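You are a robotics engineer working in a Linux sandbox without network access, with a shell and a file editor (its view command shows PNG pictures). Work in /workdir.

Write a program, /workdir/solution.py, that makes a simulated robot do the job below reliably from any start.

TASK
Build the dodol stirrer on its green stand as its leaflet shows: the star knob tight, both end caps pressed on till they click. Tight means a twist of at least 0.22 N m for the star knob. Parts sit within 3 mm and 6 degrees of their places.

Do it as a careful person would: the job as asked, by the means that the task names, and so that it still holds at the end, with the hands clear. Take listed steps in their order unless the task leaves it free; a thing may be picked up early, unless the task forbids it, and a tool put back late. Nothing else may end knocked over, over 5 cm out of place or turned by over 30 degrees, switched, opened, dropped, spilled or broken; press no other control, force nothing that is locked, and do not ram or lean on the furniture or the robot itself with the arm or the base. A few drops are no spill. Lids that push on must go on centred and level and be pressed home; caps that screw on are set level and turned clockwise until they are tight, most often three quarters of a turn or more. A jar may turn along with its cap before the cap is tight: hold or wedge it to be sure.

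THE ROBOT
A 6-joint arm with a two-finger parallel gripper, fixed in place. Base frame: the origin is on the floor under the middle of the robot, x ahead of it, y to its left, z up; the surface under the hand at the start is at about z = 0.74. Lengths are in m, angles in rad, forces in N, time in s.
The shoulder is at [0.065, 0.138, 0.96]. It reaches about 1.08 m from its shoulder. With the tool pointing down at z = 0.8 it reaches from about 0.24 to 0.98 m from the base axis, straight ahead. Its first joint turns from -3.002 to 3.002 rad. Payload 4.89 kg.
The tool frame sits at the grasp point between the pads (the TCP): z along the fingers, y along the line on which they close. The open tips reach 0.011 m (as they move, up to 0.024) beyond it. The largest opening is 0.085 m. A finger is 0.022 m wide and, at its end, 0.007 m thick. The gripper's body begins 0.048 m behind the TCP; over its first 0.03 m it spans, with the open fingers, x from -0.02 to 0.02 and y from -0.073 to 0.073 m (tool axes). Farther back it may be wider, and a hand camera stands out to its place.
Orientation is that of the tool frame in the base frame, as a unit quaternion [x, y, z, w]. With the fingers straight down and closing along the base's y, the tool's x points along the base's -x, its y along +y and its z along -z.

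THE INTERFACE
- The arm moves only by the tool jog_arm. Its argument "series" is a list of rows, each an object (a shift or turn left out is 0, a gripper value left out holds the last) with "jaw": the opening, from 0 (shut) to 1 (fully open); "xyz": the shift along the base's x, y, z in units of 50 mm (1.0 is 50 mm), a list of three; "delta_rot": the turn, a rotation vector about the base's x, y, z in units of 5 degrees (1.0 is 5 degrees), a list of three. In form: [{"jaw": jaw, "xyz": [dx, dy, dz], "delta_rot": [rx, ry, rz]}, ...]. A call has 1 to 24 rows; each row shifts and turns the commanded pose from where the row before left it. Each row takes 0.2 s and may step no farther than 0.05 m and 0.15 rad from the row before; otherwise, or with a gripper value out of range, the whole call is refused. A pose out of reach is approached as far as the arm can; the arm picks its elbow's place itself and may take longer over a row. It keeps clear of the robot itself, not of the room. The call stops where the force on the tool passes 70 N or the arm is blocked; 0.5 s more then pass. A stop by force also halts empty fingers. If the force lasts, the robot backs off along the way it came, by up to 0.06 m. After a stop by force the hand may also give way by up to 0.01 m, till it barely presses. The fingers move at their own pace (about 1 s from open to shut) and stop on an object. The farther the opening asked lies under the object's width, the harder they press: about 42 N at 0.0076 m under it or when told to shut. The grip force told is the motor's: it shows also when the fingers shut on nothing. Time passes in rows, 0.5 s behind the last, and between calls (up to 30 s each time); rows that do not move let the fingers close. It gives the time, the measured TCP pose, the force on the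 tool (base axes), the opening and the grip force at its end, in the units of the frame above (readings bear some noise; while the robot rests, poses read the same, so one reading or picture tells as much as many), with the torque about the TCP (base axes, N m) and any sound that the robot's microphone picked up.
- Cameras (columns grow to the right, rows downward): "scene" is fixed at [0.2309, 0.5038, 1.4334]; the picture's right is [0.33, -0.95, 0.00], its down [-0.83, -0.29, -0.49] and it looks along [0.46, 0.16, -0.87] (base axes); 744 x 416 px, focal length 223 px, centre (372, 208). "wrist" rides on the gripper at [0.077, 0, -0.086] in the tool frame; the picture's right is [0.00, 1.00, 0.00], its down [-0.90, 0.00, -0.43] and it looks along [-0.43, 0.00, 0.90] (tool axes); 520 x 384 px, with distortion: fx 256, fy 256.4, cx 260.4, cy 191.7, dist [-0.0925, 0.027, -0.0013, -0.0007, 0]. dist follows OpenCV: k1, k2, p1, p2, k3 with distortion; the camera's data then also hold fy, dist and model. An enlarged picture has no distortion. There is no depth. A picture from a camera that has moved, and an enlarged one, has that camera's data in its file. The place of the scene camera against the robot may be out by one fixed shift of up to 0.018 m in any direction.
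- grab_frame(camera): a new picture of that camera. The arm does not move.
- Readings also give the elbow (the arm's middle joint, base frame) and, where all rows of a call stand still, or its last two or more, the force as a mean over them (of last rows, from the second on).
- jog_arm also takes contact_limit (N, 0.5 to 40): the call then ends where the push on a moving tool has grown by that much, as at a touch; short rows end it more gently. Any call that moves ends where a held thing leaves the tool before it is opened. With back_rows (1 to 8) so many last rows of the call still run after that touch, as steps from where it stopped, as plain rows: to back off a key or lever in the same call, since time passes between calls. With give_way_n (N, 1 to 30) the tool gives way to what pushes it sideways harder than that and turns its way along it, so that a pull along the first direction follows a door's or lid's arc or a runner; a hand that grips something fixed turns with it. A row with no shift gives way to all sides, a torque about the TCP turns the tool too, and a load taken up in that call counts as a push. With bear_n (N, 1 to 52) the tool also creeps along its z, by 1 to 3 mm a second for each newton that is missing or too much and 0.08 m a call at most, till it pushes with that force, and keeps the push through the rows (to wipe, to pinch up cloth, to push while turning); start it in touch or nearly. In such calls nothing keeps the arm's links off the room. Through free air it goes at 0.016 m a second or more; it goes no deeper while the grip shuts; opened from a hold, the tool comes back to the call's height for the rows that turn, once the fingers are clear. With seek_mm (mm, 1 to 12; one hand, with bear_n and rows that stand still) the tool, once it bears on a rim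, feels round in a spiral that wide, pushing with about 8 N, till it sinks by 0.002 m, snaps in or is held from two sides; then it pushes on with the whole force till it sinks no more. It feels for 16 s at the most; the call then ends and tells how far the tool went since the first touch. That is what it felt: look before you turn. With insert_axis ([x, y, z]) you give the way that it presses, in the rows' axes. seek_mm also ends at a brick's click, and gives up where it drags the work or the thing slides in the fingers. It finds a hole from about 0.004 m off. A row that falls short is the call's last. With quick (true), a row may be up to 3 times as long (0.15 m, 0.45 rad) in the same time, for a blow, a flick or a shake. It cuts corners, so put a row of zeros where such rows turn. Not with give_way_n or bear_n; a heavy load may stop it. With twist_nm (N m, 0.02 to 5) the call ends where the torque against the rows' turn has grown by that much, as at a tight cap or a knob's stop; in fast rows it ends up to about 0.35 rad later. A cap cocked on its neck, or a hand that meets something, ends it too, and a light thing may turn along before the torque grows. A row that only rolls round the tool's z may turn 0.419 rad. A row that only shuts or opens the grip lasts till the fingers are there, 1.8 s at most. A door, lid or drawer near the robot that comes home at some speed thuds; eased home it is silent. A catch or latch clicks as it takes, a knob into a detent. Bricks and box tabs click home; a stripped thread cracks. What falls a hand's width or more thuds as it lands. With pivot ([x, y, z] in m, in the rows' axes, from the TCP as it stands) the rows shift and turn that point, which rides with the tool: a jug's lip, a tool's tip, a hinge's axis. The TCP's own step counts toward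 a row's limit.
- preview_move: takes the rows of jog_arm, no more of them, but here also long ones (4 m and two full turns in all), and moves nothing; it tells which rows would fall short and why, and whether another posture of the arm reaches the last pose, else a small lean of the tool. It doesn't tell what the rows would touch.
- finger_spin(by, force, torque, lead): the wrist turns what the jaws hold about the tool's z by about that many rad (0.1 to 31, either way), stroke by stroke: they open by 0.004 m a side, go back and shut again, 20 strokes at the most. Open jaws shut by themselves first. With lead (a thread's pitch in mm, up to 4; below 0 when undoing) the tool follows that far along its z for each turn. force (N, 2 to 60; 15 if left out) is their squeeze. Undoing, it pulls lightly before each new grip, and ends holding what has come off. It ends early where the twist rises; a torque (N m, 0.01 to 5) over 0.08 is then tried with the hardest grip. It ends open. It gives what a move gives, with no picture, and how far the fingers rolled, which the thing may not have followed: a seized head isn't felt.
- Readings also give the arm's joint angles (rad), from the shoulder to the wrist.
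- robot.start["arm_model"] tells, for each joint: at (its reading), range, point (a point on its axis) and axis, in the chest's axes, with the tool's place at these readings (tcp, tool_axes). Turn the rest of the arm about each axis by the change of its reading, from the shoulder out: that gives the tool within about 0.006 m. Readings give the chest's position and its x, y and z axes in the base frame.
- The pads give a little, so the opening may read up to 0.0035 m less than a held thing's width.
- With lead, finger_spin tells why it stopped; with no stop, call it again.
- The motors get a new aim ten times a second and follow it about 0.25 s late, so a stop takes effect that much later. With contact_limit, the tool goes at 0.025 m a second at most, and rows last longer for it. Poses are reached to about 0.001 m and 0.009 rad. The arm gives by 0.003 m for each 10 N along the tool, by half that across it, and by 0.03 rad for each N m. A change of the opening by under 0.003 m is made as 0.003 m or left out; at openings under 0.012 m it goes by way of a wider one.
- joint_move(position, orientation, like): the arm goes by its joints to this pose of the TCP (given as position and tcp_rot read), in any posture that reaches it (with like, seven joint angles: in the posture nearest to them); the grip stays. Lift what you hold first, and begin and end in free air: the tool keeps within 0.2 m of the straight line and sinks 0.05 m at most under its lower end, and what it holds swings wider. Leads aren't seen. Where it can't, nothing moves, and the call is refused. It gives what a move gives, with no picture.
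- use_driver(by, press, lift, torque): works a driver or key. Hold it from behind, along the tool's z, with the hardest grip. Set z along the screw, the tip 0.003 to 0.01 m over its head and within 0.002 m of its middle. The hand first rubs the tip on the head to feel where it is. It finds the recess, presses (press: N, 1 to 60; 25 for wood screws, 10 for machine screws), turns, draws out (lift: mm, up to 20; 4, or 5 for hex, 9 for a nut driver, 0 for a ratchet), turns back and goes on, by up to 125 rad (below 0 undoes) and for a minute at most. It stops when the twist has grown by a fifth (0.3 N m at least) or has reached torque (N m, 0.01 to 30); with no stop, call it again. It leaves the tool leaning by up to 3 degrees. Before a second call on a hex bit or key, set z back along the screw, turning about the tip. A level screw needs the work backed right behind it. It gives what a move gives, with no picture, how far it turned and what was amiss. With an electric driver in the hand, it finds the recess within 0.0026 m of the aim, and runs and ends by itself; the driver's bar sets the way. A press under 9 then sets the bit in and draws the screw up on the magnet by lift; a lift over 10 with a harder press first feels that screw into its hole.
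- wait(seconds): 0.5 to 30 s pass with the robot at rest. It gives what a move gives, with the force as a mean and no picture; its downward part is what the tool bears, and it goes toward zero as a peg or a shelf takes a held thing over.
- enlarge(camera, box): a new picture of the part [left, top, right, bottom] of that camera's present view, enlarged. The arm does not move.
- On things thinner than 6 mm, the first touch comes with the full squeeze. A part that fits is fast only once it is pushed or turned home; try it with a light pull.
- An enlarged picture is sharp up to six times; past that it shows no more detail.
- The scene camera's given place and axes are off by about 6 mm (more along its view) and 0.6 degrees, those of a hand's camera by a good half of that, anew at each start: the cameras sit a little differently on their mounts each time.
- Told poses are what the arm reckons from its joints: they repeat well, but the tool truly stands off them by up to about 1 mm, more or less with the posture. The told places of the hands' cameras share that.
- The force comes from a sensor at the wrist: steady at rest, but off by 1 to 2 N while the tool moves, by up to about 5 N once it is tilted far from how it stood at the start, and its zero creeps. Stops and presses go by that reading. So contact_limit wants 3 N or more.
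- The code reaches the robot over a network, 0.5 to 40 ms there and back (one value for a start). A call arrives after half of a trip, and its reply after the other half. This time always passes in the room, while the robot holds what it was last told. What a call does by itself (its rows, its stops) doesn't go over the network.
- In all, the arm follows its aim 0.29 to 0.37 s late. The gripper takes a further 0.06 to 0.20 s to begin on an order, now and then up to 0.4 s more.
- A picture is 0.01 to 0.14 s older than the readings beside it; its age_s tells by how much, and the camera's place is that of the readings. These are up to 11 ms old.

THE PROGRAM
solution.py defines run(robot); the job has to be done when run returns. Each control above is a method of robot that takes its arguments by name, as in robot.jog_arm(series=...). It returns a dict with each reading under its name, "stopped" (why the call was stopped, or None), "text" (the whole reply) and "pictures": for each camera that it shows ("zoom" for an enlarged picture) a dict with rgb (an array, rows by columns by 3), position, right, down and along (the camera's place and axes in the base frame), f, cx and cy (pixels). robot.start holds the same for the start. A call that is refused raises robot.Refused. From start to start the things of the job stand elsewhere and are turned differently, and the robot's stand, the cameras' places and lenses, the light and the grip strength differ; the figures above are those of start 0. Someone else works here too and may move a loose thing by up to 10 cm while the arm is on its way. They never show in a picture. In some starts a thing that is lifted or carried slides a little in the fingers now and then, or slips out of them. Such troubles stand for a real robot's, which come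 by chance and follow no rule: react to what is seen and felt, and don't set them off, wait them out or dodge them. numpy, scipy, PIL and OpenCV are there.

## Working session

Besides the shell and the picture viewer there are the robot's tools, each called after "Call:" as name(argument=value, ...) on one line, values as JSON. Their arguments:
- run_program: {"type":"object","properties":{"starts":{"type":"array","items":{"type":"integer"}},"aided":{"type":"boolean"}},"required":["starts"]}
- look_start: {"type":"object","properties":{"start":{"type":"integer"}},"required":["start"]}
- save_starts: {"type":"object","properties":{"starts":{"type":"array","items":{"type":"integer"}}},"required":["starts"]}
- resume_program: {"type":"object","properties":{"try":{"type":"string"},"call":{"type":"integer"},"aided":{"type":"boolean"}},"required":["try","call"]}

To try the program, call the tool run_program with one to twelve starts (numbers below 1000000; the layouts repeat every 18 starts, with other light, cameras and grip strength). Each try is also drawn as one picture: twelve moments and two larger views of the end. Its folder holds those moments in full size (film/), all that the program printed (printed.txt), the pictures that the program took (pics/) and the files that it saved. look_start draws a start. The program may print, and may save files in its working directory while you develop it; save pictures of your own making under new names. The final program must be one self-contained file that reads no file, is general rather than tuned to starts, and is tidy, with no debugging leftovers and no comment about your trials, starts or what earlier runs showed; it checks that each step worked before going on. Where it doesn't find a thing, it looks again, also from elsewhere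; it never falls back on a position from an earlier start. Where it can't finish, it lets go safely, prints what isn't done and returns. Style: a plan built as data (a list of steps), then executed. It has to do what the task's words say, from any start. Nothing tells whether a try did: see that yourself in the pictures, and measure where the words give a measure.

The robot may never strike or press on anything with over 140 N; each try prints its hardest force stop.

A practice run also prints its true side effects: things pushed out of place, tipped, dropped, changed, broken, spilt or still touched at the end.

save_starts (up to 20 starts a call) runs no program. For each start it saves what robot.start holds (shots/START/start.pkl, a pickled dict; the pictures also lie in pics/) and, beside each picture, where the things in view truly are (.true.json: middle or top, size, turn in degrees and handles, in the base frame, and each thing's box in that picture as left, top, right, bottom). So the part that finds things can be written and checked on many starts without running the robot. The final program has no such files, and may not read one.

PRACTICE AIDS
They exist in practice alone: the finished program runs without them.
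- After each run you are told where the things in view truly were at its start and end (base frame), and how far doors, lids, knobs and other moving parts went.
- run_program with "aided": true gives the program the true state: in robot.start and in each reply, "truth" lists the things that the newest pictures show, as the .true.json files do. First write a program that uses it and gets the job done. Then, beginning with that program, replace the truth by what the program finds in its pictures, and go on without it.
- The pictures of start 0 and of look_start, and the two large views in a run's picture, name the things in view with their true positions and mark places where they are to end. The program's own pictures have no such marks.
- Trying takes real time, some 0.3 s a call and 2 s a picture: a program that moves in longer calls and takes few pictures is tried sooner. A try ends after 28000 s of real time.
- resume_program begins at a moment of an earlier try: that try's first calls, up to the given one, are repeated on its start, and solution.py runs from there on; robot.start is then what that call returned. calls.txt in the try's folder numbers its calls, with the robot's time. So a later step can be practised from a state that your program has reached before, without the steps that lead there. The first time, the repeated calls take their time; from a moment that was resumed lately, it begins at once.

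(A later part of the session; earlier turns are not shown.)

```bash
cd /workdir/dev; cat p9_work.py
```

```text
from p8_survey import *  # DEV


# ---------------------------------------------------------------- the plan

@dataclasses.dataclass
class Step:
    """One part to fit. Lengths are in mm, angles in degrees from the line that leads from the ring to the post."""
    kind: Kind
    parent: Kind            # what it goes on
    seat: tuple             # its origin in the parent's frame
    entry: float            # how far above its seat it first meets something
    heading: float = 0.0
    follows: tuple = None   # (kind, ratio): it has to turn that much with another part
    rests: float = 0.0      # how far above its seat it comes to rest before it is made fast
    finish: str = None      # what makes it fast
    thing: Thing = None
    done: bool = False


def leaflet_plan():
    return [
        Step(PAN, STAND, (0, 0, 10), 13),
        Step(SHAFT, PAN, (0, 0, 5), 30),
        *(Step(PADDLE, SHAFT, tuple(SLOT_X * bearing(a * DEG) + 2 * EZ), 49, a, (SHAFT, 1)) for a in (0, 120, -120)),
        Step(ARM, STAND, (0, 0, 105), 27),
        Step(KNOB, STAND, (STUD_X, 0, 118.6), 14.5, rests=8, finish='tighten'),
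        Step(BUSH, ARM, (0, 0, 0.5), 57),
        Step(LARGE, SHAFT, (0, 0, 115), 33, 0, (SHAFT, 1)),
        Step(SMALL, ARM, (AXLE_X, 0, 25), 69, 15, (LARGE, -28 / 12)),
        Step(CRANK, SMALL, (0, 0, 44), 24, -75, (SMALL, 1)),
        Step(YELLOW, LARGE, (0, 0, 22), 11, rests=1.3, finish='click'),
        Step(BLUE, ARM, (AXLE_X, 0, 83), 11, rests=1.3, finish='click'),
    ]


# ---------------------------------------------------------------- doing the work

KNOB_TORQUE, KNOB_PITCH = 0.32, 1.25
# How far a pose may be off in turn about and shift along three axes: the tool's for a held thing, else the base's.
AS_TAKEN = np.array([0.006, 0.01, 0.006, 0.002, 0.0005, 0.0002])
SLIDING = np.array([0.01, 0.08, 0.02, 0.003, 0.0005, 0.003])
ON_SEAT = np.array([1e-6, 1e-6, 0.04, 0.001, 0.001, 1e-6])
BOLTED = np.array([1e-6, 1e-6, 0.001, 0.001, 0.001, 1e-6])
SEATED = np.array([0.015, 0.015, 0.06, 0.0005, 0.0005, 0.003])


class Worker:
    def __init__(self, robot, plan):
        self.driver = Driver(robot)
        self.lookout = Lookout(self.driver)
        self.plan = plan
        self.held = self.grip = self.width = None
        self.free_force = np.zeros(3)

    @property
    def room(self):
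        return self.lookout.room

    # ---- where things go

    def step_of(self, kind):
        return next(step for step in self.plan if step.kind is kind)

    def parent_of(self, step):
        return self.room.stand if step.parent is STAND else self.step_of(step.parent).thing

    def seat(self, step):
        """The pose that a step's part is to have, given the parts that are in place."""
        zero = heading(self.room.frame)
        parent = self.room.stand.T if step.parent is STAND else self.pose_of(self.step_of(step.parent))
        turn = step.heading * DEG
        if step.follows:
            leader = self.step_of(step.follows[0])
            turn += step.follows[1] * wrap(heading(self.pose_of(leader)) - zero - leader.heading * DEG)
        return spin(zero + turn, apply(parent, np.array(step.seat) * MM))

    def pose_of(self, step):
        return step.thing.T if step.thing else self.seat(step)

    def to_come(self):
        """The parts that are still to be fitted, as they will stand."""
        return [Thing(step.kind, self.seat(step)) for step in self.plan if not step.thing]

    def stages(self, thing, space):
        """Makers of the places at which a thing may be put down on its way: upright, then lying in one way after another."""
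        kind, room = thing.kind, self.room
        spots = functools.cache(lambda: free_spots(self.lookout.space([thing], self.to_come()), room, kind.shape.radius, 2))

        def upright():
            if kind is not PADDLE:
                return resting_places(kind, space, spots(), np.eye(3))
            return [Place(kind, T, space, 0.05 * drop, drop * MM, entry=49 * MM) for T in room.holders() for drop in (0, 8)
                    if space.ground(apply(T, np.outer([-0.015, 0, 0.015], EX))).max() < TABLE_Z + 12 * MM]

        return [upright] + [lambda R=R: resting_places(kind, space, spots(), R) for R in lying_attitudes(kind, thing.T)]

    def next_hop(self, thing, step, toll, without=()):
        """How to take a thing towards its seat, or with no step to anywhere out of the way: (cost, number of the grip, place)."""
        space = self.lookout.space([thing, *without])
        start, stages = Place(thing.kind, thing.T, space), self.stages(thing, space)
        if step is None:
            handy = lambda place: space.arm.joints(pose(tool_facing(0, 0), place.T[:3, 3] + 0.17 * EZ)) is not None
            ways = (way_to(start, list(filter(handy, stage())), stages[k + 1:], toll) for k, stage in enumerate(stages))
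            return next((way for way in ways if way[1] is not None), (np.inf, None, None))
        goal = Place(step.kind, self.seat(step), space, 0, step.rests * MM, 500 if step.kind is KNOB else 2, step.entry * MM)
        goal.step = step
        return way_to(start, [goal], stages, toll)

    def in_the_way(self):
        """The loose things that lie where the stirrer will stand, or so near that they could hardly be taken later."""
        pan = self.to_come()[:1]
        footprint, found = Space(self.room, pan), []
        for thing in [thing for thing in self.room.things if thing.loose and thing.kind is not PAN]:
            points = apply(thing.T, thing.kind.shape.cloud()) * [1, 1, 0] + (TABLE_Z + 12 * MM) * EZ
            if np.linalg.norm(points - self.room.frame[:3, 3], axis=1).min() < 0.2:
                now = ease(thing, self.lookout.space([thing]))
                if footprint.gap(points) < 7 or ease(thing, self.lookout.space([thing], pan)) > now + 2:
                    found.append((now, thing))
        return [thing for _, thing in sorted(found, key=lambda entry: entry[0])]

    # ---- taking and carrying

    def load(self):
        return None if self.held is None else apply(self.grip, self.held.kind.shape.cloud(max(4 * MM, self.held.kind.shape.radius / 14)))

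    def above(self, tool, space, least, opening):
        """The first pose over a tool pose at which the hand and its load are well clear of everything."""
        best = -np.inf, moved(tool, least * EZ)
        for rise in least + np.arange(0, 0.2, 0.02):
            T = moved(tool, rise * EZ)
            q = self.driver.arm.joints(T, 0.0)
            if q is not None:
                gap = min(space.hand_gap(T, opening, 12), space.arm_gap(q), 12 if self.held is None else space.gap(apply(T, self.load()), 12))
                best = max(best, (gap, T), key=lambda option: option[0])
                if gap >= 12:
                    break
        return best[1]

    def go_over(self, tool, least, opening=None):
        space = self.lookout.space([self.held])
        T = self.above(tool, space, least, self.driver.width if opening is None else opening)
        if not self.driver.travel(T, space, self.load(), opening):
            raise Trouble('no free way')
        return T

    def withdraw(self):
        """Raises the hand till it, and what it holds, is in free air."""
        tool = self.driver.tool
        T = self.above(tool, self.lookout.space([self.held]), 0.06, self.driver.width)
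        start = moved(tool, 20 * MM * (EZ if self.held else way_out(tool)))
        T = moved(T, (start[:3, 3] - tool[:3, 3]) * [1, 1, 0])
        stopped = self.driver.follow(self.driver.line(tool, start, 7 * MM) + self.driver.line(start, T, 20 * MM))
        if stopped:
            raise Trouble(stopped)

    def pick(self, thing, choose):
        """Takes a thing with the grip that `choose` gives; returns the place that the grip was chosen for."""
        driver, kind = self.driver, thing.kind
        for _ in range(3):
            planned = thing.T
            cost, number, place = choose()
            if number is None:
                raise Blocked(thing)
            grip = grips(kind)[number]
            twin = inv(planned) @ Place(kind, planned, place.space).hold(number)[1]
            note('pick', kind.name, cost, 'w', grip.width / MM, 'slant', grip.slant / DEG, 'to', place.T, place.step is not None)  # LOG
            tool = planned @ twin @ grip.T
            over = self.go_over(tool, 0.08, jaw_room(place.space, tool, grip.width)[1])
            self.lookout.observe(thing)
            tool = nearest_twin(kind, thing.T, planned) @ twin @ grip.T
            if apart(kind, thing.T, planned) < 2.5 * MM and strain(place.space, tool, grip.width) < np.inf:
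                break
        else:
            raise Trouble(f'no steady view of the {kind.name}')
        top = apply(thing.T, kind.shape.corners)[:, 2].max() if kind not in (PAN, ARM, CRANK) else 0
        rise = max(top - apply(tool, Hand.at(grip.width).extremes)[:, 2].min() + 8 * MM, 30 * MM)
        if np.linalg.norm((driver.tool - over)[:3, 3]) > 5 * MM:
            self.go_over(tool, 0.08)
        driver.straight(moved(tool, rise * way_out(tool)), 25 * MM)
        if self.lookout.in_sight(thing) > 0.5:
            self.lookout.observe(thing)
        if apart(kind, thing.T, planned) > 5 * MM:
            raise Trouble(f'the {kind.name} has moved')
        thing.T = nearest_twin(kind, thing.T, planned) @ twin
        tool = thing.T @ grip.T
        driver.straight(moved(tool, rise * way_out(tool)))
        stopped = driver.straight(tool, 5 * MM, contact_limit=8)
        short = (driver.tool[:3, 3] - tool[:3, 3]) @ way_out(tool)
        note('down', bool(stopped), (driver.tool[:3, 3] - tool[:3, 3]) / MM)  # LOG
        if short > 3 * MM:
            raise self.fumbled(thing, tool, 'the fingers did not get down')
        if stopped:
            driver.straight(moved(driver.tool, 1.2 * MM * way_out(tool)))
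        driver.set_jaws(0.0)
        note('shut', driver.width / MM, driver.reply['grip_force'], reading=True)  # LOG
        if not -(7.5 if kind is KNOB else 4.5) * MM < driver.width - grip.width < 2.5 * MM:
            self.let_go(grip.width, place.space)
            raise self.fumbled(thing, tool, 'the grip was bad')
        self.held, self.width = thing, driver.width
        self.grip = moved(inv(grip.T), (inv(driver.tool) @ tool)[:3, 3] * [1, 0, 1])
        thing.fitted, thing.level, thing.views, thing.mishaps = False, False, [], 0
        self.withdraw()
        return place

    def drag(self, thing, tool, way):
        """Slides a thing along with the shut fingertips pressed lightly on it."""
        driver = self.driver
        note('drag', thing.kind.name, tool, way / MM)  # LOG
        self.go_over(tool, 0.06, 0.0)
        driver.straight(moved(tool, 8 * MM * EZ), 15 * MM, contact_limit=8)
        free = driver.feel()
        driver.straight(moved(tool, -2 * MM * EZ), 3 * MM, contact_limit=4)
        driver.bear([driver.tool] * 6, 7)
        note('touch', (driver.tool[:3, 3] - tool[:3, 3]) / MM, reading=True)  # LOG
        if driver.tool[2, 3] > tool[2, 3] - 8 * MM:
            driver.bear(driver.line(driver.tool, moved(driver.tool, way), 3 * MM), 7)
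            note('dragged', (driver.tool[:3, 3] - tool[:3, 3]) / MM, driver.reply['stopped'], reading=True)  # LOG
        driver.relax(free)
        driver.straight(moved(driver.tool, 20 * MM * EZ), 7 * MM)
        self.withdraw()
        thing.T, thing.views, thing.sure = moved(thing.T, way), [], False
        if not self.lookout.confirm(thing, []):
            raise Trouble(f'the {thing.kind.name} has not come along')

    def fumbled(self, thing, tool, why):
        """Notes a tool pose at which taking or leaving a thing has failed; gives the trouble."""
        thing.sure, thing.mishaps = False, thing.mishaps + 1
        self.room.mishaps.append(tool)
        return Trouble(f'{why} ({thing.kind.name})')

    def let_go(self, width, space):
        self.driver.set_jaws(jaw_room(space, moved(self.driver.tool, 2 * MM * EZ), width)[1])
        self.held = None
        self.withdraw()

    def check_hold(self, also=()):
        """Looks at the held thing, and at more points, and finds how it sits in the fingers now. Gives the picture."""
        driver, thing = self.driver, self.held
        kind = thing.kind
        if driver.width < self.width - 5 * MM:
            raise Trouble(f'the {kind.name} slipped out of the fingers')
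        view = self.lookout.glance([*apply(driver.tool @ self.grip, kind.shape.corners), *also], 6 * MM)
        tool, expected = view.tool, view.tool @ self.grip
        others = self.room.faces_near(apply(expected, kind.shape.middle), kind.shape.radius, [thing])
        T, support = refine(kind, expected, [view], [1.5, 1, 0.6, 0.45], AS_TAKEN, others, frame=tool)
        guesses = [moved(turned(expected, turn * DEG * tool[:3, 1], tool[:3, 3]), -slide * MM * way_out(tool))
                   for turn in (0, 7, -7, 15, -15) for slide in (0, 4, 8)]
        guesses += [guess @ spin(turn * DEG) for guess in guesses[:3] for turn in (5, -5) if kind in (SHAFT, SMALL)]
        slid, better = best_fit(kind, guesses, [view], [3, 2, 1.2, 0.7, 0.45], SLIDING, others, tool)
        note('hold', kind.name, support, motion(tool, expected, T), 'or', better, motion(tool, expected, slid), driver.width / MM, view=view, show=[(kind, T), (kind, slid)], truth=(kind, T))  # LOG
        thing.T = slid if better > support + 0.1 else T
        self.grip = inv(tool) @ thing.T
        if max(support, better) < 0.25:
            raise Trouble(f'the {kind.name} does not sit right in the fingers')
        return view

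    # ---- putting down and fitting

    def put(self, place):
        """Brings the held thing to a place and lets it go there."""
        thing, step = self.held, place.step
        self.check_hold()
        lifted = lambda T: moved(T, (place.drop + MM) * EZ) @ inv(self.grip)
        twin = inv(place.T) @ min(twins(thing.kind, place.T), key=lambda T: strain(place.space, lifted(T), self.width))
        parent = self.parent_of(step) if step else self.room.one(BOARD) if place.entry else self.room.stand
        from_parent = inv(parent.T) @ place.T
        goal = lambda: (self.seat(step) if step else parent.T @ from_parent) @ twin
        self.go_over(goal() @ inv(self.grip), place.entry + 0.035)
        if place.entry:
            self.insert(goal, place, parent)
        else:
            self.line_up(goal, place, None)
            if self.lower(goal(), place.drop) > place.drop + 5 * MM:
                raise self.fumbled(thing, goal() @ inv(self.grip), 'something was in the way')
        if step and thing.kind is KNOB:
            self.start_thread(goal())
        if step and thing.kind in (LARGE, SMALL, CRANK):
            self.turn_home(step)
        self.driver.relax(self.free_force)
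        thing.T = moved(goal() @ inv(twin), (place.drop if step else 0) * EZ)
        self.let_go(self.width, place.space)
        if step:
            self.verify(step, thing)
        else:
            self.lookout.observe(thing)
< truncated lines 287-330 >
...(0, 3, -3, 6, -6, 10, -10, 14, -14)]
            spun, better = best_fit(thing.kind, guesses, [view], [2, 1.2, 0.7, 0.45], ON_SEAT, others)
            T, support = (spun, better) if better > support + 0.08 else (T, support)
        note('parent', thing.kind.name, support, motion(thing.T, thing.T, T), view=view, show=[(thing.kind, T)] + ([(self.held.kind, self.held.T)] if self.held else []), truth=(thing.kind, T))  # LOG
        if support > 0.4:
            thing.T = T

    def height_over(self, T):
        return (self.driver.tool @ self.grip)[2, 3] - T[2, 3]

    def lower(self, T, drop):
        """Lowers the held thing till it stands on something; gives its height over a pose."""
        stopped = self.carry(moved(T, (drop - 1.5 * MM) * EZ), 3 * MM, contact_limit=7)
        note('lower', bool(stopped), ((self.driver.tool @ self.grip)[:3, 3] - T[:3, 3]) / MM, reading=True)  # LOG
        return self.height_over(T)

    def seek(self, T):
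        """Feels for the opening that the held thing has missed."""
        self.driver.follow([self.driver.tool] * 2, bear_n=12, seek_mm=3, insert_axis=[0, 0, -1])
        note('seek', self.driver.reply['stopped'], ((self.driver.tool @ self.grip)[:3, 3] - T[:3, 3]) / MM, reading=True)  # LOG
        return self.height_over(T)

    def work_in(self, T, drop, height):
        """Bears on the held thing, twisting and rocking it a little, till it is down."""
        driver, kind = self.driver, self.held.kind
        phases = np.linspace(0, 2 * np.pi, 21)[1:]
        for push, twist, rock in ((6, 3, 0), (8, 8, 0.6), (8, 4, 1.2), (18, 8, 0.6)):
            if height < drop + 1.8 * MM:
                break
            twist = min(twist, 1.5) if kind in (PAN, PADDLE, ARM) else twist
            pivot = apply(driver.tool @ self.grip, (STUD_X * MM if kind is ARM else 0, 0, 0))
            sways = np.c_[rock * np.sin(2 * phases), rock * np.sin(3 * phases), twist * np.sin(phases)] * DEG
            driver.bear([turned(driver.tool, sway, pivot) for sway in sways], push)
            height = self.height_over(T)
            note('work', push, driver.reply['stopped'], ((driver.tool @ self.grip)[:3, 3] - T[:3, 3]) / MM, reading=True)  # LOG
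            driver.relax(self.free_force)
        return height

    def turn_about(self, point, angle):
        """Tool poses for a turn about an upright axis."""
        count = int(abs(angle) / self.driver.TURN) + 1
        return [turned(self.driver.tool, angle * k / count * EZ, point) for k in range(1, count + 1)]

    def turn_home(self, step):
        """Turns a seated wheel, and with it the drive, to stand as in the leaflet."""
        seat = self.seat(step)
        error = wrap(heading(seat) - heading(self.room.frame) - step.heading * DEG)
        note('home', error / DEG)  # LOG
        if abs(error) > DEG:
            self.driver.relax(self.free_force)
            self.driver.follow(self.turn_about(seat[:3, 3], -error), twist_nm=0.4)
            for thing in self.room.all(SHAFT) + self.room.all(PADDLE) if step.kind is LARGE else ():
                thing.T = turned(thing.T, -error * EZ, seat[:3, 3])

    def start_thread(self, T):
        """Gives the held knob its first turn without letting go, and tries it with a light pull."""
        driver = self.driver
        low, high = driver.arm.limits[5] + [0.3, -0.3]
        for push in (6, 10, 14):
            driver.bear([driver.tool] * 3 + self.turn_about(T[:3, 3], driver.joints[5] - high), push)
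            note('forth', self.height_over(T) / MM, driver.reply['stopped'], driver.joints[5], reading=True)  # LOG
            driver.relax(self.free_force)
            pull = (self.free_force - driver.feel(3.5 * MM * EZ))[2]
            note('pull', pull, self.height_over(T) / MM)  # LOG
            if pull > 3:
                return
            driver.follow(self.turn_about(T[:3, 3], driver.joints[5] - low), twist_nm=0.15)
        raise Trouble('the star knob does not take the thread')

    def verify(self, step, thing):
        """Looks whether a part that was let go sits in its place; only then does it count as fitted. Gives how high it sits."""
        kind, expected, others = thing.kind, thing.T, self.room.faces_round(thing)
        if kind is PAN or np.linalg.norm((self.driver.tool - expected)[:2, 3]) > 0.02 and self.lookout.in_sight(thing) < 0.2:
            self.lookout.view_of(thing)
        view = self.lookout.glance(apply(expected, kind.shape.corners))
        likely = self.lookout.by_handles(expected, view, others) if kind is PAN else expected

        def fit(rises, turns):
            turns = (0,) if kind is PAN or not kind.fold else turns
            guesses = [moved(likely @ spin(turn * DEG), rise * MM * EZ) for rise in rises for turn in turns]
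            return best_fit(kind, guesses, [view], [2.5, 1.5, 0.9, 0.55], SEATED, others)

        T, support = fit((0, 4, 9), range(0, 60, 10) if kind is KNOB else (0, 4, -4, 8, -8, 13, -13))
        if support < 0.55:
            period = 360 / (kind.fold or 1)
            further = fit((0,), wrap(np.arange(0, period, 5), period)), fit(np.arange(12, step.entry + 5, 4), (0, 8, -8))
            T, support = max((T, support + 0.04), *further, key=lambda entry: entry[1])
        high, turn = T[2, 3] - expected[2, 3], wrap(heading(T) - heading(expected))
        note('verify', kind.name, support, motion(expected, expected, T), view=view, show=[(kind, T)], truth=(kind, T))  # LOG
        askew = kind in (PAN, SHAFT) and abs(turn) > 3 * DEG
        thing.sure = support > 0.38
        thing.fitted = thing.sure and (kind is KNOB or not (high > 2.7 * MM or tilt(T) > 4 * DEG or askew))
        step.thing = thing if thing.fitted else None
        if not thing.sure:
            raise Trouble(f'the {kind.name} is not to be seen in its place')
        if thing.fitted:
            thing.T = expected @ spin(turn if kind.fold else 0)
            self.locate(thing, view)
        else:
            thing.T, thing.views = T, [view]
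            self.lookout.tell_arms_apart(thing)
        return high

    # ---- making fast

    def upright_hand(self, point, opening, space):
        """The best pose with the fingers straight down and their tips at a point."""
        poses = [pose(tool_facing(azimuth, 0), point + tip_reach(opening) * EZ) for azimuth in np.arange(0, 360, 15) * DEG]
        costs = [strain(space, T, opening) + 0.1 * angle_between(T, self.driver.tool) for T in poses]
        return poses[int(np.argmin(costs))]

    def tighten(self, step):
        """Screws the knob down till the twist is reached, and looks whether it is down."""
        driver, knob, width = self.driver, step.thing, 39 * MM
        space = self.lookout.space([knob])
        tool = self.upright_hand(apply(knob.T, 9 * MM * EZ), width, space)
        self.go_over(tool, 0.05, width + 2 * JAW_CLEARANCE)
        if driver.straight(tool, 8 * MM, contact_limit=10):
            raise Trouble('the fingers met something at the star knob')
        for _ in range(6):
            stopped = driver.call('finger_spin', by=25, force=25, torque=KNOB_TORQUE, lead=KNOB_PITCH)
            note('spin', (driver.tool[2, 3] - tool[2, 3]) / MM, stopped, reading=True)  # LOG
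            if stopped:
                break
        self.let_go(width + JAW_CLEARANCE, space)
        knob.T = self.seat(step)
        if self.verify(step, knob) > 2.7 * MM or 'torque' not in (stopped or ''):
            raise Trouble('the star knob is not tight')

    def click(self, step):
        """Presses a cap home with the shut fingertips, harder and harder till it is heard to snap."""
        driver, cap = self.driver, step.thing
        top = apply(cap.T, cap.kind.shape.corners)[:, 2].max()
        tool = self.upright_hand(np.r_[cap.T[:2, 3], top], 0.0, self.lookout.space([cap, self.parent_of(step)]))
        self.go_over(tool, 0.03, 0.0)
        driver.straight(moved(tool, 6 * MM * EZ), 15 * MM)
        free = driver.feel()
        driver.straight(moved(tool, -3 * MM * EZ), 3 * MM, contact_limit=5)
        for push in (18, 27, 36, 45, 52):
            if self.snapped():
                break
            driver.bear([driver.tool] * 6, push)
            note('press', push, (driver.tool[:3, 3] - tool[:3, 3]) / MM, driver.sounds[-1:], reading=True)  # LOG
        driver.relax(free)
        self.withdraw()
        if not self.snapped():
            self.verify(step, cap)
            raise Trouble(f'the {cap.kind.name} has not clicked')
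        cap.T = self.seat(step)

    def snapped(self):
        """Whether the last thing heard of the cap in hand was that it went on."""
        return [sound for sound in self.driver.sounds if sound != 'thud'][-1:] in (['snap'], ['click'])

    # ---- the steps

    def move(self, thing, step, depth=0):
        """Takes a thing to its seat, changing grip as often as need be; with no step, only out of the way."""
        for hops in range(5):
            try:
                place = self.pick(thing, lambda: self.next_hop(thing, step, 2 + 2 * hops))
            except Blocked:
                self.make_room(thing, step, depth)
                continue
            self.put(place)
            if step is None or step.thing:
                return
        raise Trouble(f'the {thing.kind.name} does not get to its place')

    def make_room(self, thing, step, depth):
        """Moves away a loose neighbour that keeps the hand from a thing, or else slides the thing into the open."""
        near = [other for other in self.room.things if other.loose and other is not thing]
        near.sort(key=lambda other: np.linalg.norm(other.middle - thing.middle) - other.kind.shape.radius)
        for count in (1, 2, 3) if depth < 2 else ():
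            for others in itertools.combinations(near[:4], count):
                if self.next_hop(thing, step, 2, others)[1] is not None:
                    return self.move(others[0], None, depth + 1)
        way = way_to_drag(thing, self.lookout.space([thing]))
        if way is None:
            thing.mishaps += 1
            raise Trouble(f'no way to take the {thing.kind.name}')
        self.drag(thing, *way)

    def do(self, step):
        """Fits a step's part and makes it fast."""
        if not step.thing:
            for _ in range(12 if step.kind is PAN else 0):
                things = self.in_the_way()
                if not things:
                    break
                self.move(things[0], None)
            things = [thing for thing in self.room.all(step.kind) if thing.loose]
            if not things:
                raise Trouble(f'the {step.kind.name} is not to be found')
            if step.follows:
                leader = self.step_of(step.follows[0]).thing
                self.locate(leader, self.lookout.glance(apply(leader.T, leader.kind.shape.corners)), turning=True)
            self.driver.sounds.clear()
            self.move(min(things, key=lambda thing: ease(thing, self.lookout.space([thing])) + 3 * tilt(thing.T) + thing.mishaps), step)
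        if step.finish:
            getattr(self, step.finish)(step)
        step.done = True

    def persist(self, step, attempts=8):
        """Does a step. After each trouble the hand is emptied and the table looked over."""
        for attempt in range(1, attempts + 1):
            try:
                if not self.lookout.ready:
                    self.lookout.first_look()
                elif attempt > 1:
                    self.lookout.take_stock()
                return self.do(step)
            except TROUBLES as trouble:
                note('TROUBLE', step.kind.name, repr(trouble), '' if isinstance(trouble, Trouble) else __import__('traceback').format_exc())  # LOG
                if self.lookout.ready:
                    self.free_hand(step)
                if attempt == attempts:
                    raise

    def inspect(self):
        """Draws the hand back and looks the stirrer over; a part that should show in its place and doesn't is not done."""
        self.lookout.view_of(self.step_of(LARGE).thing)
        view = self.lookout.glance(np.concatenate([apply(step.thing.T, step.kind.shape.corners) for step in self.plan]))
        for step in self.plan:
            others = self.room.faces_round(step.thing)
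            if len(outline(step.kind.shape, step.thing.T, view, others)[0]) > 35:
                step.done = refine(step.kind, step.thing.T, [view], [2.5, 1.5, 0.9], SEATED, others)[1] > 0.3
                note('inspect', step.kind.name, refine(step.kind, step.thing.T, [view], [2.5, 1.5, 0.9], SEATED, others)[1])  # LOG
        note('final', 'view', view=view, show=[(step.kind, step.thing.T) for step in self.plan])  # LOG

    def set_down(self):
        """Lowers whatever is in the fingers onto a free spot of the table, by feel."""
        driver, thing = self.driver, self.held
        space = self.lookout.space([thing])
        self.withdraw()
        for spot in free_spots(self.lookout.space([thing], self.to_come()), self.room, thing.kind.shape.radius + 0.03, 3):
            points = apply(driver.tool, np.r_[self.load(), Hand.at(self.width).extremes])
            way = spot - apply(driver.tool @ self.grip, thing.kind.shape.middle)
            tool = moved(driver.tool, np.r_[way[:2], TABLE_Z - points[:, 2].min()])
            q = driver.arm.joints(tool)
            if q is not None and space.arm_gap(q) > 4:
                self.go_over(tool, 0.06)
                break
        driver.straight(moved(driver.tool, (TABLE_Z - driver.tool[2, 3]) * EZ), 4 * MM, contact_limit=6)

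    def free_hand(self, step):
        """Gets the hand empty and into free air. A part that was lost near its seat may be on it."""
        driver, thing = self.driver, self.held
        for _ in range(3):
            with contextlib.suppress(*TROUBLES):
                driver.feel()
                if thing and driver.width > 2 * MM:
                    self.set_down()
                break
        with contextlib.suppress(*TROUBLES):
            if thing:
                thing.T, thing.sure, self.held = driver.tool @ self.grip, False, None
                driver.set_jaws(min(max(driver.width, self.width) + JAW_CLEARANCE, FULL_OPENING))
            self.withdraw()
            if thing and thing.kind is step.kind and np.linalg.norm((thing.T - self.seat(step))[:2, 3]) < 0.06:
                thing.T = moved(self.seat(step), step.rests * MM * EZ)
                self.verify(step, thing)


class Blocked(Trouble):
    """There is no room for the hand at a thing."""


def run(robot):
    plan = leaflet_plan()
    worker = Worker(robot, plan)
    begin(worker)  # LOG
    try:
        for step in plan:
            worker.persist(step)
        worker.inspect()
    except TROUBLES as trouble:
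        print(f'Stopped: {trouble}.')
    left = [step.kind.name for step in plan if not step.done]
    print('Not done: ' + ', '.join(left) if left else 'The stirrer is built.')
    finish(worker)  # LOG
```

```bash
cd /workdir/dev; sed -n 284,334p p9_work.py
```

```text
            self.verify(step, thing)
        else:
            self.lookout.observe(thing)

    def insert(self, goal, place, parent):
        """Lowers the held thing into its opening. Where it misses or jams, it is lifted and lined up anew."""
        inside = place.entry - 4 * MM
        for attempt in range(4):
            if attempt:
                self.driver.relax(self.free_force)
                self.carry(moved(goal(), (place.entry + 0.02) * EZ), 6 * MM)
            self.line_up(goal, place, parent)
            height = self.lower(goal(), place.drop)
            if height > inside and attempt:
                height = self.seek(goal())
            if height < inside:
                height = self.work_in(goal(), place.drop, height)
            if height < (place.drop + 2 * MM if attempt < 2 else inside):
                return
        raise self.fumbled(self.held, goal() @ inv(self.grip), 'the opening was missed')

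    def carry(self, T, step, **options):
        """Moves the held thing straight to a pose."""
        return self.driver.straight(T @ inv(self.grip), step, **options)

    def line_up(self, goal, place, parent):
        """Brings the held thing just over its goal, looking at it and at what it goes on along the way."""
        for rise in (0.02, 0.004):
            mouth = apply(goal(), self.held.kind.shape.corners * [1, 1, 0]) + place.entry * EZ
            view = self.check_hold([*mouth, *(mouth - 0.02 * EZ)] if parent else ())
            if parent:
                self.locate(parent, view, place.step and place.step.follows)
            over = moved(goal(), (max(place.entry, place.drop) + rise) * EZ)
            if rise > 0.01:
                self.carry(over, 10 * MM)
                self.free_force = self.driver.feel()
            else:
                self.carry(over, 10 * MM, contact_limit=10)

    def locate(self, thing, view, turning=False):
        """Fits the place and heading of a thing that stands at a known height, and may be free to turn, to a picture."""
        others, bolted = self.room.faces_round(thing), thing.kind in (STAND, ARM)
        if len(outline(thing.kind.shape, thing.T, view, others)[0]) < (10 if bolted else 35):
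            return
        T, support = refine(thing.kind, thing.T, [view], [1.5, 1, 0.6, 0.45], BOLTED if bolted else ON_SEAT, others)
        if turning and not bolted:
            guesses = [thing.T @ spin(turn * DEG) for turn in (0, 3, -3, 6, -6, 10, -10, 14, -14)]
            spun, better = best_fit(thing.kind, guesses, [view], [2, 1.2, 0.7, 0.45], ON_SEAT, others)
            T, support = (spun, better) if better > support + 0.08 else (T, support)
        note('parent', thing.kind.name, support, motion(thing.T, thing.T, T), view=view, show=[(thing.kind, T)] + ([(self.held.kind, self.held.T)] if self.held else []), truth=(thing.kind, T))  # LOG
        if support > 0.4:
```

```bash
cd /workdir/dev; cat p5_room.py p6_motion.py
```

```text
from p4_search import *  # DEV


# ---------------------------------------------------------------- what stands on the table

UNSEEN_HEIGHT = 0.17
GRAIN = 0.05 * MM


class Thing:
    def __init__(self, kind, T, views=()):
        self.kind, self.T, self.views = kind, T, list(views)
        self.fitted = self.level = self.sure = False
        self.score, self.mishaps = 0.0, 0
        self._relief = None, None

    @property
    def loose(self):
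        return not self.fitted and self.kind not in (STAND, BOARD, LEAFLET)

    @property
    def middle(self):
        return apply(self.T, self.kind.shape.middle)

    @property
    def faces(self):
        return apply(self.T, self.kind.shape.faces)

    def relief(self, grid):
        """The thing's top as a patch of the room's height map: (first cell, heights)."""
        placed = grid @ self.T
        if not np.array_equal(placed, self._relief[0]):
            self._relief = placed, top_heights(apply(placed, self.kind.shape.faces) / MM)
        return self._relief[1]


def top_heights(faces):
    first = np.floor(faces[..., :2].min((0, 1))).astype(int) - 1
    faces = faces - np.r_[first, 0]
    heights = np.zeros(np.ceil(faces[..., :2].max((0, 1))).astype(int)[::-1] + 2, np.float32)
    normals = unit(np.cross(faces[:, 1] - faces[:, 0], faces[:, 2] - faces[:, 0]))
    for face, normal in zip(faces[normals[:, 2] > 0.01], normals[normals[:, 2] > 0.01]):
        low, high = np.floor(face.min(0)).astype(int), np.ceil(face.max(0)).astype(int) + 1
        patch = heights[low[1]:high[1], low[0]:high[0]]
        mask = cv2.fillConvexPoly(np.zeros(patch.shape, np.uint8), (16 * (face[:, :2] - low[:2])).astype(np.int32), 1, shift=4)
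        x, y = np.arange(low[0], high[0]) - face[0, 0], np.arange(low[1], high[1])[:, None] - face[0, 1]
        plane = face[0, 2] - (normal[0] * x + normal[1] * y) / normal[2]
        np.maximum(patch, mask * np.clip(plane, face[:, 2].min(), face[:, 2].max()), out=patch)
    return first, (heights * (MM / GRAIN)).astype(np.int16)


class Room:
    """The table and its things. The table's frame is the stand's: x towards the side wall, y towards the back wall.

    Until they are seen, the walls are taken to be close and the whole table to be covered with tall things.
    """

    def __init__(self, stand, things):
        self.stand, self.things = stand, things
        self.side, self.back, self.front = 0.51, 0.33, -0.38
        self.unseen_height = UNSEEN_HEIGHT
        self.mishaps = []   # tool poses at which a grip has failed

    @property
    def frame(self):
        return spin(heading(self.stand.T), (*self.stand.T[:2, 3], TABLE_Z))

    def all(self, kind):
        return [thing for thing in self.things if thing.kind is kind]

    def one(self, kind):
        return self.all(kind)[0]

    def but(self, *things):
        return [thing for thing in self.things if thing not in things]

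    def holders(self):
        """The poses of paddles that stand in the board's holders."""
        return [board.T @ H for board in self.all(BOARD) for H in HOLDERS]

    def faces_round(self, thing):
        return self.faces_near(thing.middle, thing.kind.shape.radius, [thing])

    def faces_near(self, point, radius, without=()):
        """The faces of the things that could hide something near a point."""
        near = [thing.faces for thing in self.things
                if thing not in without and np.linalg.norm(thing.middle - point) < radius + thing.kind.shape.radius + 0.1]
        return np.concatenate(near + [np.zeros((0, 3, 3))])


class Space:
    """Tells how much room some things leave around the hand and the arm: a height map, widened by several margins (mm)."""
    MARGINS = (1, 2, 4, 7, 12)
    CORNER, CELLS = (-0.75, -0.6), (1100, 1450)
    BALL = sphere(140)[sphere(140)[:, 2] < 0.1]

    def __init__(self, room, things, arm=None, unseen_height=0.0):
        self.room, self.arm = room, arm
        self.grid = inv(room.frame @ shift(*self.CORNER))
        self.heights = np.zeros(self.CELLS, np.int16)
        self.heights[int((-0.4 - self.CORNER[1]) / MM):] = unseen_height / GRAIN
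        if unseen_height and not room.all(LEAFLET):
            self.heights[int((0.15 - self.CORNER[1]) / MM):] = 0.28 / GRAIN
        for thing in things:
            (x, y), patch = thing.relief(self.grid)
            cells = self.heights[max(y, 0):max(y + patch.shape[0], 0), max(x, 0):max(x + patch.shape[1], 0)]
            np.maximum(cells, patch[max(-y, 0):, max(-x, 0):][:cells.shape[0], :cells.shape[1]], out=cells)

    def widened(self):
        maps = [self.heights]
        for more, form in zip(np.diff((0, *self.MARGINS)), (cv2.MORPH_CROSS, cv2.MORPH_RECT) + (cv2.MORPH_ELLIPSE,) * 3):
            maps.append(cv2.dilate(maps[-1], cv2.getStructuringElement(form, (2 * int(more) + 1,) * 2)))
        return [heights.ravel() for heights in maps[1:]]

    def cells(self, points):
        at = apply(self.grid / MM, points)
        x, y = (np.clip(at[..., k] + 0.5, 0, self.CELLS[1 - k] - 1).astype(int) for k in (0, 1))
        return y * self.CELLS[1] + x, at

    def ground(self, points):
        return self.heights.ravel()[self.cells(points)[0]] * GRAIN + TABLE_Z

    def gap(self, points, above=0.0):
        """The margin in mm that the points keep sideways from everything that reaches up to `above` mm under them."""
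        cells, at = self.cells(points)
        wall = min((self.room.side - self.CORNER[0]) / MM - at[:, 0].max(), (self.room.back - self.CORNER[1]) / MM - at[:, 1].max())
        levels = (at[:, 2] - above) * (MM / GRAIN)
        for margin, heights in zip(self.MARGINS[::-1], self.widened[::-1]):
            touching = levels <= heights[cells]
            if not touching.any():
                return min(margin, wall - 2)
            cells, levels = cells[touching], levels[touching]
        return min(0, wall - 2)

    def hand_gap(self, T, opening, above=0.8):
        hand = Hand.at(opening)
        tips = self.gap(apply(T, hand.tip_points), above)
        return tips if tips <= 0 else min(tips, self.gap(apply(T, hand.back_points), above + 3))

    def arm_gap(self, q):
        centres, radii = self.arm.balls(q)
        return self.gap((centres[:, None] + radii[:, None, None] * self.BALL).reshape(-1, 3), 8)
from p5b_find import *  # DEV


# ---------------------------------------------------------------- moving and looking

class Trouble(Exception):
    """Something didn't go as planned."""


# A picture that shows nothing of what is looked for can also end a fit with one of Python's own errors.
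TROUBLES = (Trouble, ArithmeticError, LookupError, TypeError, ValueError, RuntimeError, cv2.error)


class Driver:
    """The robot's controls in terms of poses."""
    STEP, TURN = 0.045, 0.13
    GIVE = np.array([0.15, 0.15, 0.3]) * MM     # for each newton along the tool's axes

    def __init__(self, robot):
        self.robot = robot
        self.arm = Arm(robot.start)
        self.reply = robot.start
        self.sounds = []
        self.cameras = {'wrist': Camera(), 'scene': Camera(0.3)}
        self.lenses = robot.start['pictures']
        self.scene = View(self.lenses['scene'], self.cameras['scene'])
        self.camera_in_hand = inv(self.tool) @ View(self.lenses['wrist'], None).told

    @property
    def tool(self):
        return pose(Rotation.from_quat(self.reply['tcp_rot']).as_matrix(), self.reply['position'])

    @property
    def joints(self):
        return np.delete(self.reply['joint angles'], 2)

    @property
    def width(self):
        return self.reply['grip_width']

    @property
    def force(self):
        return np.array(self.reply.get('mean force', self.reply['wrist_force']))

    def ask(self, control, **arguments):
        try:
            return getattr(self.robot, control)(**arguments)
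        except self.robot.Refused as refusal:
            raise Trouble(f'the robot refused a call ({refusal})')

    def call(self, control, **arguments):
        """Uses a control that moves the robot; gives the reason if it was stopped."""
        self.reply = self.ask(control, **arguments)
        self.sounds += re.findall(r'\w+', str(self.reply.get('heard', '')))
        if 'left the tool' in (self.reply['stopped'] or ''):
            raise Trouble('a part slipped in the fingers')
        if 'leant on' in self.reply['text']:
            self.arm.padding = min(self.arm.padding + 6 * MM, 18 * MM)
            self.reply = self.ask('jog_arm', series=[{'xyz': [0, 0, 0.2]}] * 3)
            raise Trouble('the arm touched something')
        return self.reply['stopped']

    def follow(self, poses, opening=None, **options):
        """Goes through the poses, a row for each; gives the reason if it was stopped."""
        poses = [self.tool, *poses]
        rows = [{'xyz': ((B[:3, 3] - A[:3, 3]) / 0.05).tolist(), 'delta_rot': (rotvec(B @ inv(A)) / (5 * DEG)).tolist()}
                for A, B in zip(poses, poses[1:])]
        if opening is not None:
            rows[0]['jaw'] = float(np.clip(opening / FULL_OPENING, 0, 1))
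        for k in range(0, len(rows), 24):
            stopped = self.call('jog_arm', series=rows[k:k + 24], **options)
            if stopped:
                return stopped
        return None

    def line(self, A, B, step=STEP):
        count = int(max(np.linalg.norm(B[:3, 3] - A[:3, 3]) / step, angle_between(A, B) / self.TURN * self.STEP / step)) + 1
        return [between(A, B, k / count) for k in range(1, count + 1)]

    def straight(self, T, step=STEP, **options):
        return self.follow(self.line(self.tool, T, step), **options)

    def set_jaws(self, opening):
        self.follow([self.tool], opening)

    def feel(self, by=np.zeros(3)):
        """Shifts the hand's aim a little and gives the force at rest there."""
        self.follow([moved(self.tool, by)] * 4)
        return self.force

    def bear(self, poses, push):
        """Goes through the poses while pushing straight down."""
        return self.follow(poses, bear_n=push, insert_axis=[0, 0, -1])

    def relax(self, free):
        """Yields to the force on the tool till it reads as it did in free air."""
        push = self.force - free
        for _ in range(3):
            if np.linalg.norm(push) < 2:
                break
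            axes = self.tool[:3, :3]
            push = self.feel(0.85 * axes @ (self.GIVE * (push @ axes))) - free

    def sweep(self, corners):
        """Joint angles along a path through the corners, no more than a row apart."""
        path = []
        for a, b in zip(corners, corners[1:]):
            fine = [self.arm.tool_pose(q) for q in np.linspace(a, b, 5)]
            rows = max(max(np.linalg.norm(B[:3, 3] - A[:3, 3]) / self.STEP, angle_between(A, B) / self.TURN)
                       for A, B in zip(fine, fine[1:]))
            path += list(np.linspace(a, b, int(4 * rows) + 2)[1:]) if rows > 1e-3 else []
        return path

    def route(self, goal, gap):
        """A path of joint angles that keeps the best margin; `gap` tells the margin at a set of angles.

        It may begin and end with a rise, and in between it may draw the arm in and swing it aside.
        """
        start = self.joints
        raised = lambda q: [q] + [high for high in (self.arm.joints(moved(self.arm.tool_pose(q), rise * EZ), 0.0) for rise in (0.08, 0.17))
                                  if high is not None]
        drawn_in = lambda q, s: q + s * np.r_[0, np.array([-0.2, 1.75, 1.55, np.pi / 2]) - q[1:5], 0]
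        ways = []
        for A, B in itertools.product(raised(start), raised(goal)):
            ways += [[start, A, drawn_in(A, a), drawn_in(B, b), B, goal] for a, b in itertools.product((0, 0.3, 1), repeat=2)]
            ways += [[start, A, *(drawn_in(q, 1) + turn * np.eye(6)[0] for q in (A, B)), B, goal] for turn in (0.3, 0.6)]
        ways.sort(key=lambda way: np.abs(np.diff(way, axis=0) * [1, 1, 1, 0.4, 0.4, 0.3]).max(1).sum())
        gap_at = functools.cache(lambda q: gap(np.array(q)))

        @functools.cache
        def least(a, b, ends):
            """The smallest margin on a leg; near the given ends, which may be tight themselves, less counts as enough."""
            path = self.sweep([np.array(a), np.array(b)])
            checks = path + [(p + q) / 2 for p, q in zip([np.array(a)] + path, path)]
            margin = 12
            for q in checks[::-1]:
                there = gap_at(tuple(q))
                if there < min(gap_at(end) + slope * np.abs(q - end).max() for end, slope in ends) - 1:
                    margin = min(margin, there)
                if margin < 3:
                    break
            return margin

        for wanted in (11, 3):
            for way in ways:
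                q = [tuple(corner) for corner in way]
                ends = [((q[0], 0),), *[((q[1], 100), (q[4], 100))] * 3, ((q[5], 0),)]
                if all(least(a, b, near) >= wanted for a, b, near in zip(q, q[1:], ends)):
                    return self.sweep(way)
        return None

    def travel(self, T, space, load=None, opening=None):
        """Goes to a pose in free air, if there is a way; `load` holds the points of a held thing in the tool frame."""
        def gap(q):
            tool = self.arm.tool_pose(q)
            gaps = [space.arm_gap(q), *(space.hand_gap(tool, o, 10) for o in openings)]
            return min(gaps if load is None else gaps + [space.gap(apply(tool, load), 10)])

        openings = {self.width} if opening is None else {self.width, opening}
        goal = self.arm.joints(T, 0.0)
        path = None if goal is None else self.route(goal, gap)
        if path is None:
            return False
        poses = [self.arm.tool_pose(q) for q in path[:-1]] + [T]
        poses = [B for A, C in zip([self.tool] + poses, poses) for B in self.line(A, C, 1.08 * self.STEP)]
        stopped = self.follow(poses, opening)
        if stopped:
            raise Trouble(stopped)
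        return True

    def eye(self, camera, tool=None):
        if camera == 'scene':
            return self.scene
        lens = self.lenses[camera]
        told = (self.tool if tool is None else tool) @ self.camera_in_hand
        return Eye(told, lens['f'], *lens['rgb'].shape[1::-1], (lens['cx'], lens['cy']), self.cameras[camera])

    def hand_in_view(self):
        """The gripper's faces in the frame of the hand's camera."""
        return apply(inv(self.camera_in_hand @ self.cameras['wrist'].mount), Hand.at(max(self.width, 0)).faces)

    def enlarge(self, camera, box):
        picture = self.ask('enlarge', camera=camera, box=[int(round(edge)) for edge in box])['pictures']['zoom']
        return self._view(camera, picture)

    def _view(self, camera, picture):
        view = View(picture, self.cameras[camera])
        if camera == 'wrist':
            view.tool = view.told @ inv(self.camera_in_hand)
            self.reply = dict(self.reply, position=view.tool[:3, 3], tcp_rot=Rotation.from_matrix(view.tool[:3, :3]).as_quat())
            view.hidden = self.hand_in_view()
        else:
            view.hidden = apply(inv(view.camera), self.arm.faces(self.joints, max(self.width, 0)))
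        return view

    def close_up(self, camera, points):
        """An enlarged picture that takes in the points, as far as the camera sees them."""
        eye = self.eye(camera)
        size = np.array([eye.width, eye.height])
        pixels = np.clip(eye.project(points), 0, size)
        low, high = pixels.min(0), pixels.max(0)
        span = size * np.clip(((high - low) / size).max(), 1 / 6, 1)
        corner = np.clip((low + high - span) / 2, 0, size - span)
        return self.enlarge(camera, np.r_[corner, corner + span])

    def panorama(self, camera, box, zoom):
        """One sharp picture of a large part of a camera's view, joined from enlarged ones."""
        eye = self.eye(camera)
        size = np.array([eye.width, eye.height])
        low, high, span = np.maximum(box[:2], 0), np.minimum(box[2:], size), size / zoom
        high = np.maximum(high, np.minimum(low + span, size))
        low = np.minimum(low, high - span)
        counts = np.ceil((high - low - 5) / (span - 5) - 0.01).astype(int)
        corners = itertools.product(*(np.linspace(low[k], high[k] - span[k], counts[k]) for k in (0, 1)))
        tiles = [self.enlarge(camera, np.r_[corner, corner + span]) for corner in corners]
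        return self._view(camera, joined(tiles))


def joined(tiles):
    """One picture from overlapping ones of the same camera, evened out in brightness."""
    f = np.mean([tile.f for tile in tiles])
    size = np.array([tiles[0].width, tiles[0].height])
    first = np.min([-tile.centre * f / tile.f for tile in tiles], 0)
    extent = tuple((np.max([(size - tile.centre) * f / tile.f for tile in tiles], 0) - first).astype(int))
    feather = cv2.distanceTransform(np.pad(np.ones(size[::-1] - 2, np.uint8), 1), cv2.DIST_L1, 3)
    total, weight = np.zeros((*extent[::-1], 3), np.float32), np.zeros(extent[::-1], np.float32)
    for tile in tiles:
        warp = np.c_[f / tile.f * np.eye(2), -first - tile.centre * f / tile.f]
        share, rgb = cv2.warpAffine(feather, warp, extent), cv2.warpAffine(tile.rgb, warp, extent).astype(np.float32)
        both = (share > 1) & (weight > 1)
        if both.sum() > 200:
            rgb *= np.median(total[both] / weight[both, None] / (rgb[both] + 0.5), axis=0)
        total += share[..., None] * rgb
        weight += share
    columns = np.flatnonzero((weight > 0).mean(0) > 0.85)[2:-2]
    rows = np.flatnonzero((weight[:, columns] > 0).mean(1) > 0.98)
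    rgb = (total / np.maximum(weight, 1e-6)[..., None])[rows[0]:rows[-1], columns[0]:columns[-1]]
    right, down, along, position = tiles[0].told[:3].T
    return {'rgb': np.clip(rgb, 0, 255).astype(np.uint8), 'f': f, 'cx': 0.5 - first[0] - columns[0], 'cy': 0.5 - first[1] - rows[0],
            'right': right, 'down': down, 'along': along, 'position': position}


def tool_facing(azimuth, pitch):
    """The tool's axes when its camera side faces away from an azimuth and its fingers are raised towards it."""
    y = bearing(azimuth + np.pi / 2)
    z = np.sin(pitch) * bearing(azimuth) - np.cos(pitch) * EZ
    return np.array([np.cross(y, z), y, z]).T


def viewpoint(target, distance, azimuth, pitch, above_axis=14 * DEG):
    """The tool pose from which the hand's camera has a target in the part of its picture that the fingers leave free."""
    R = tool_facing(azimuth, pitch)
    ray = R @ CAMERA[:3, :3] @ [0, -np.sin(above_axis), np.cos(above_axis)]
    return pose(R, target - distance * ray - R @ CAMERA[:3, 3])
```

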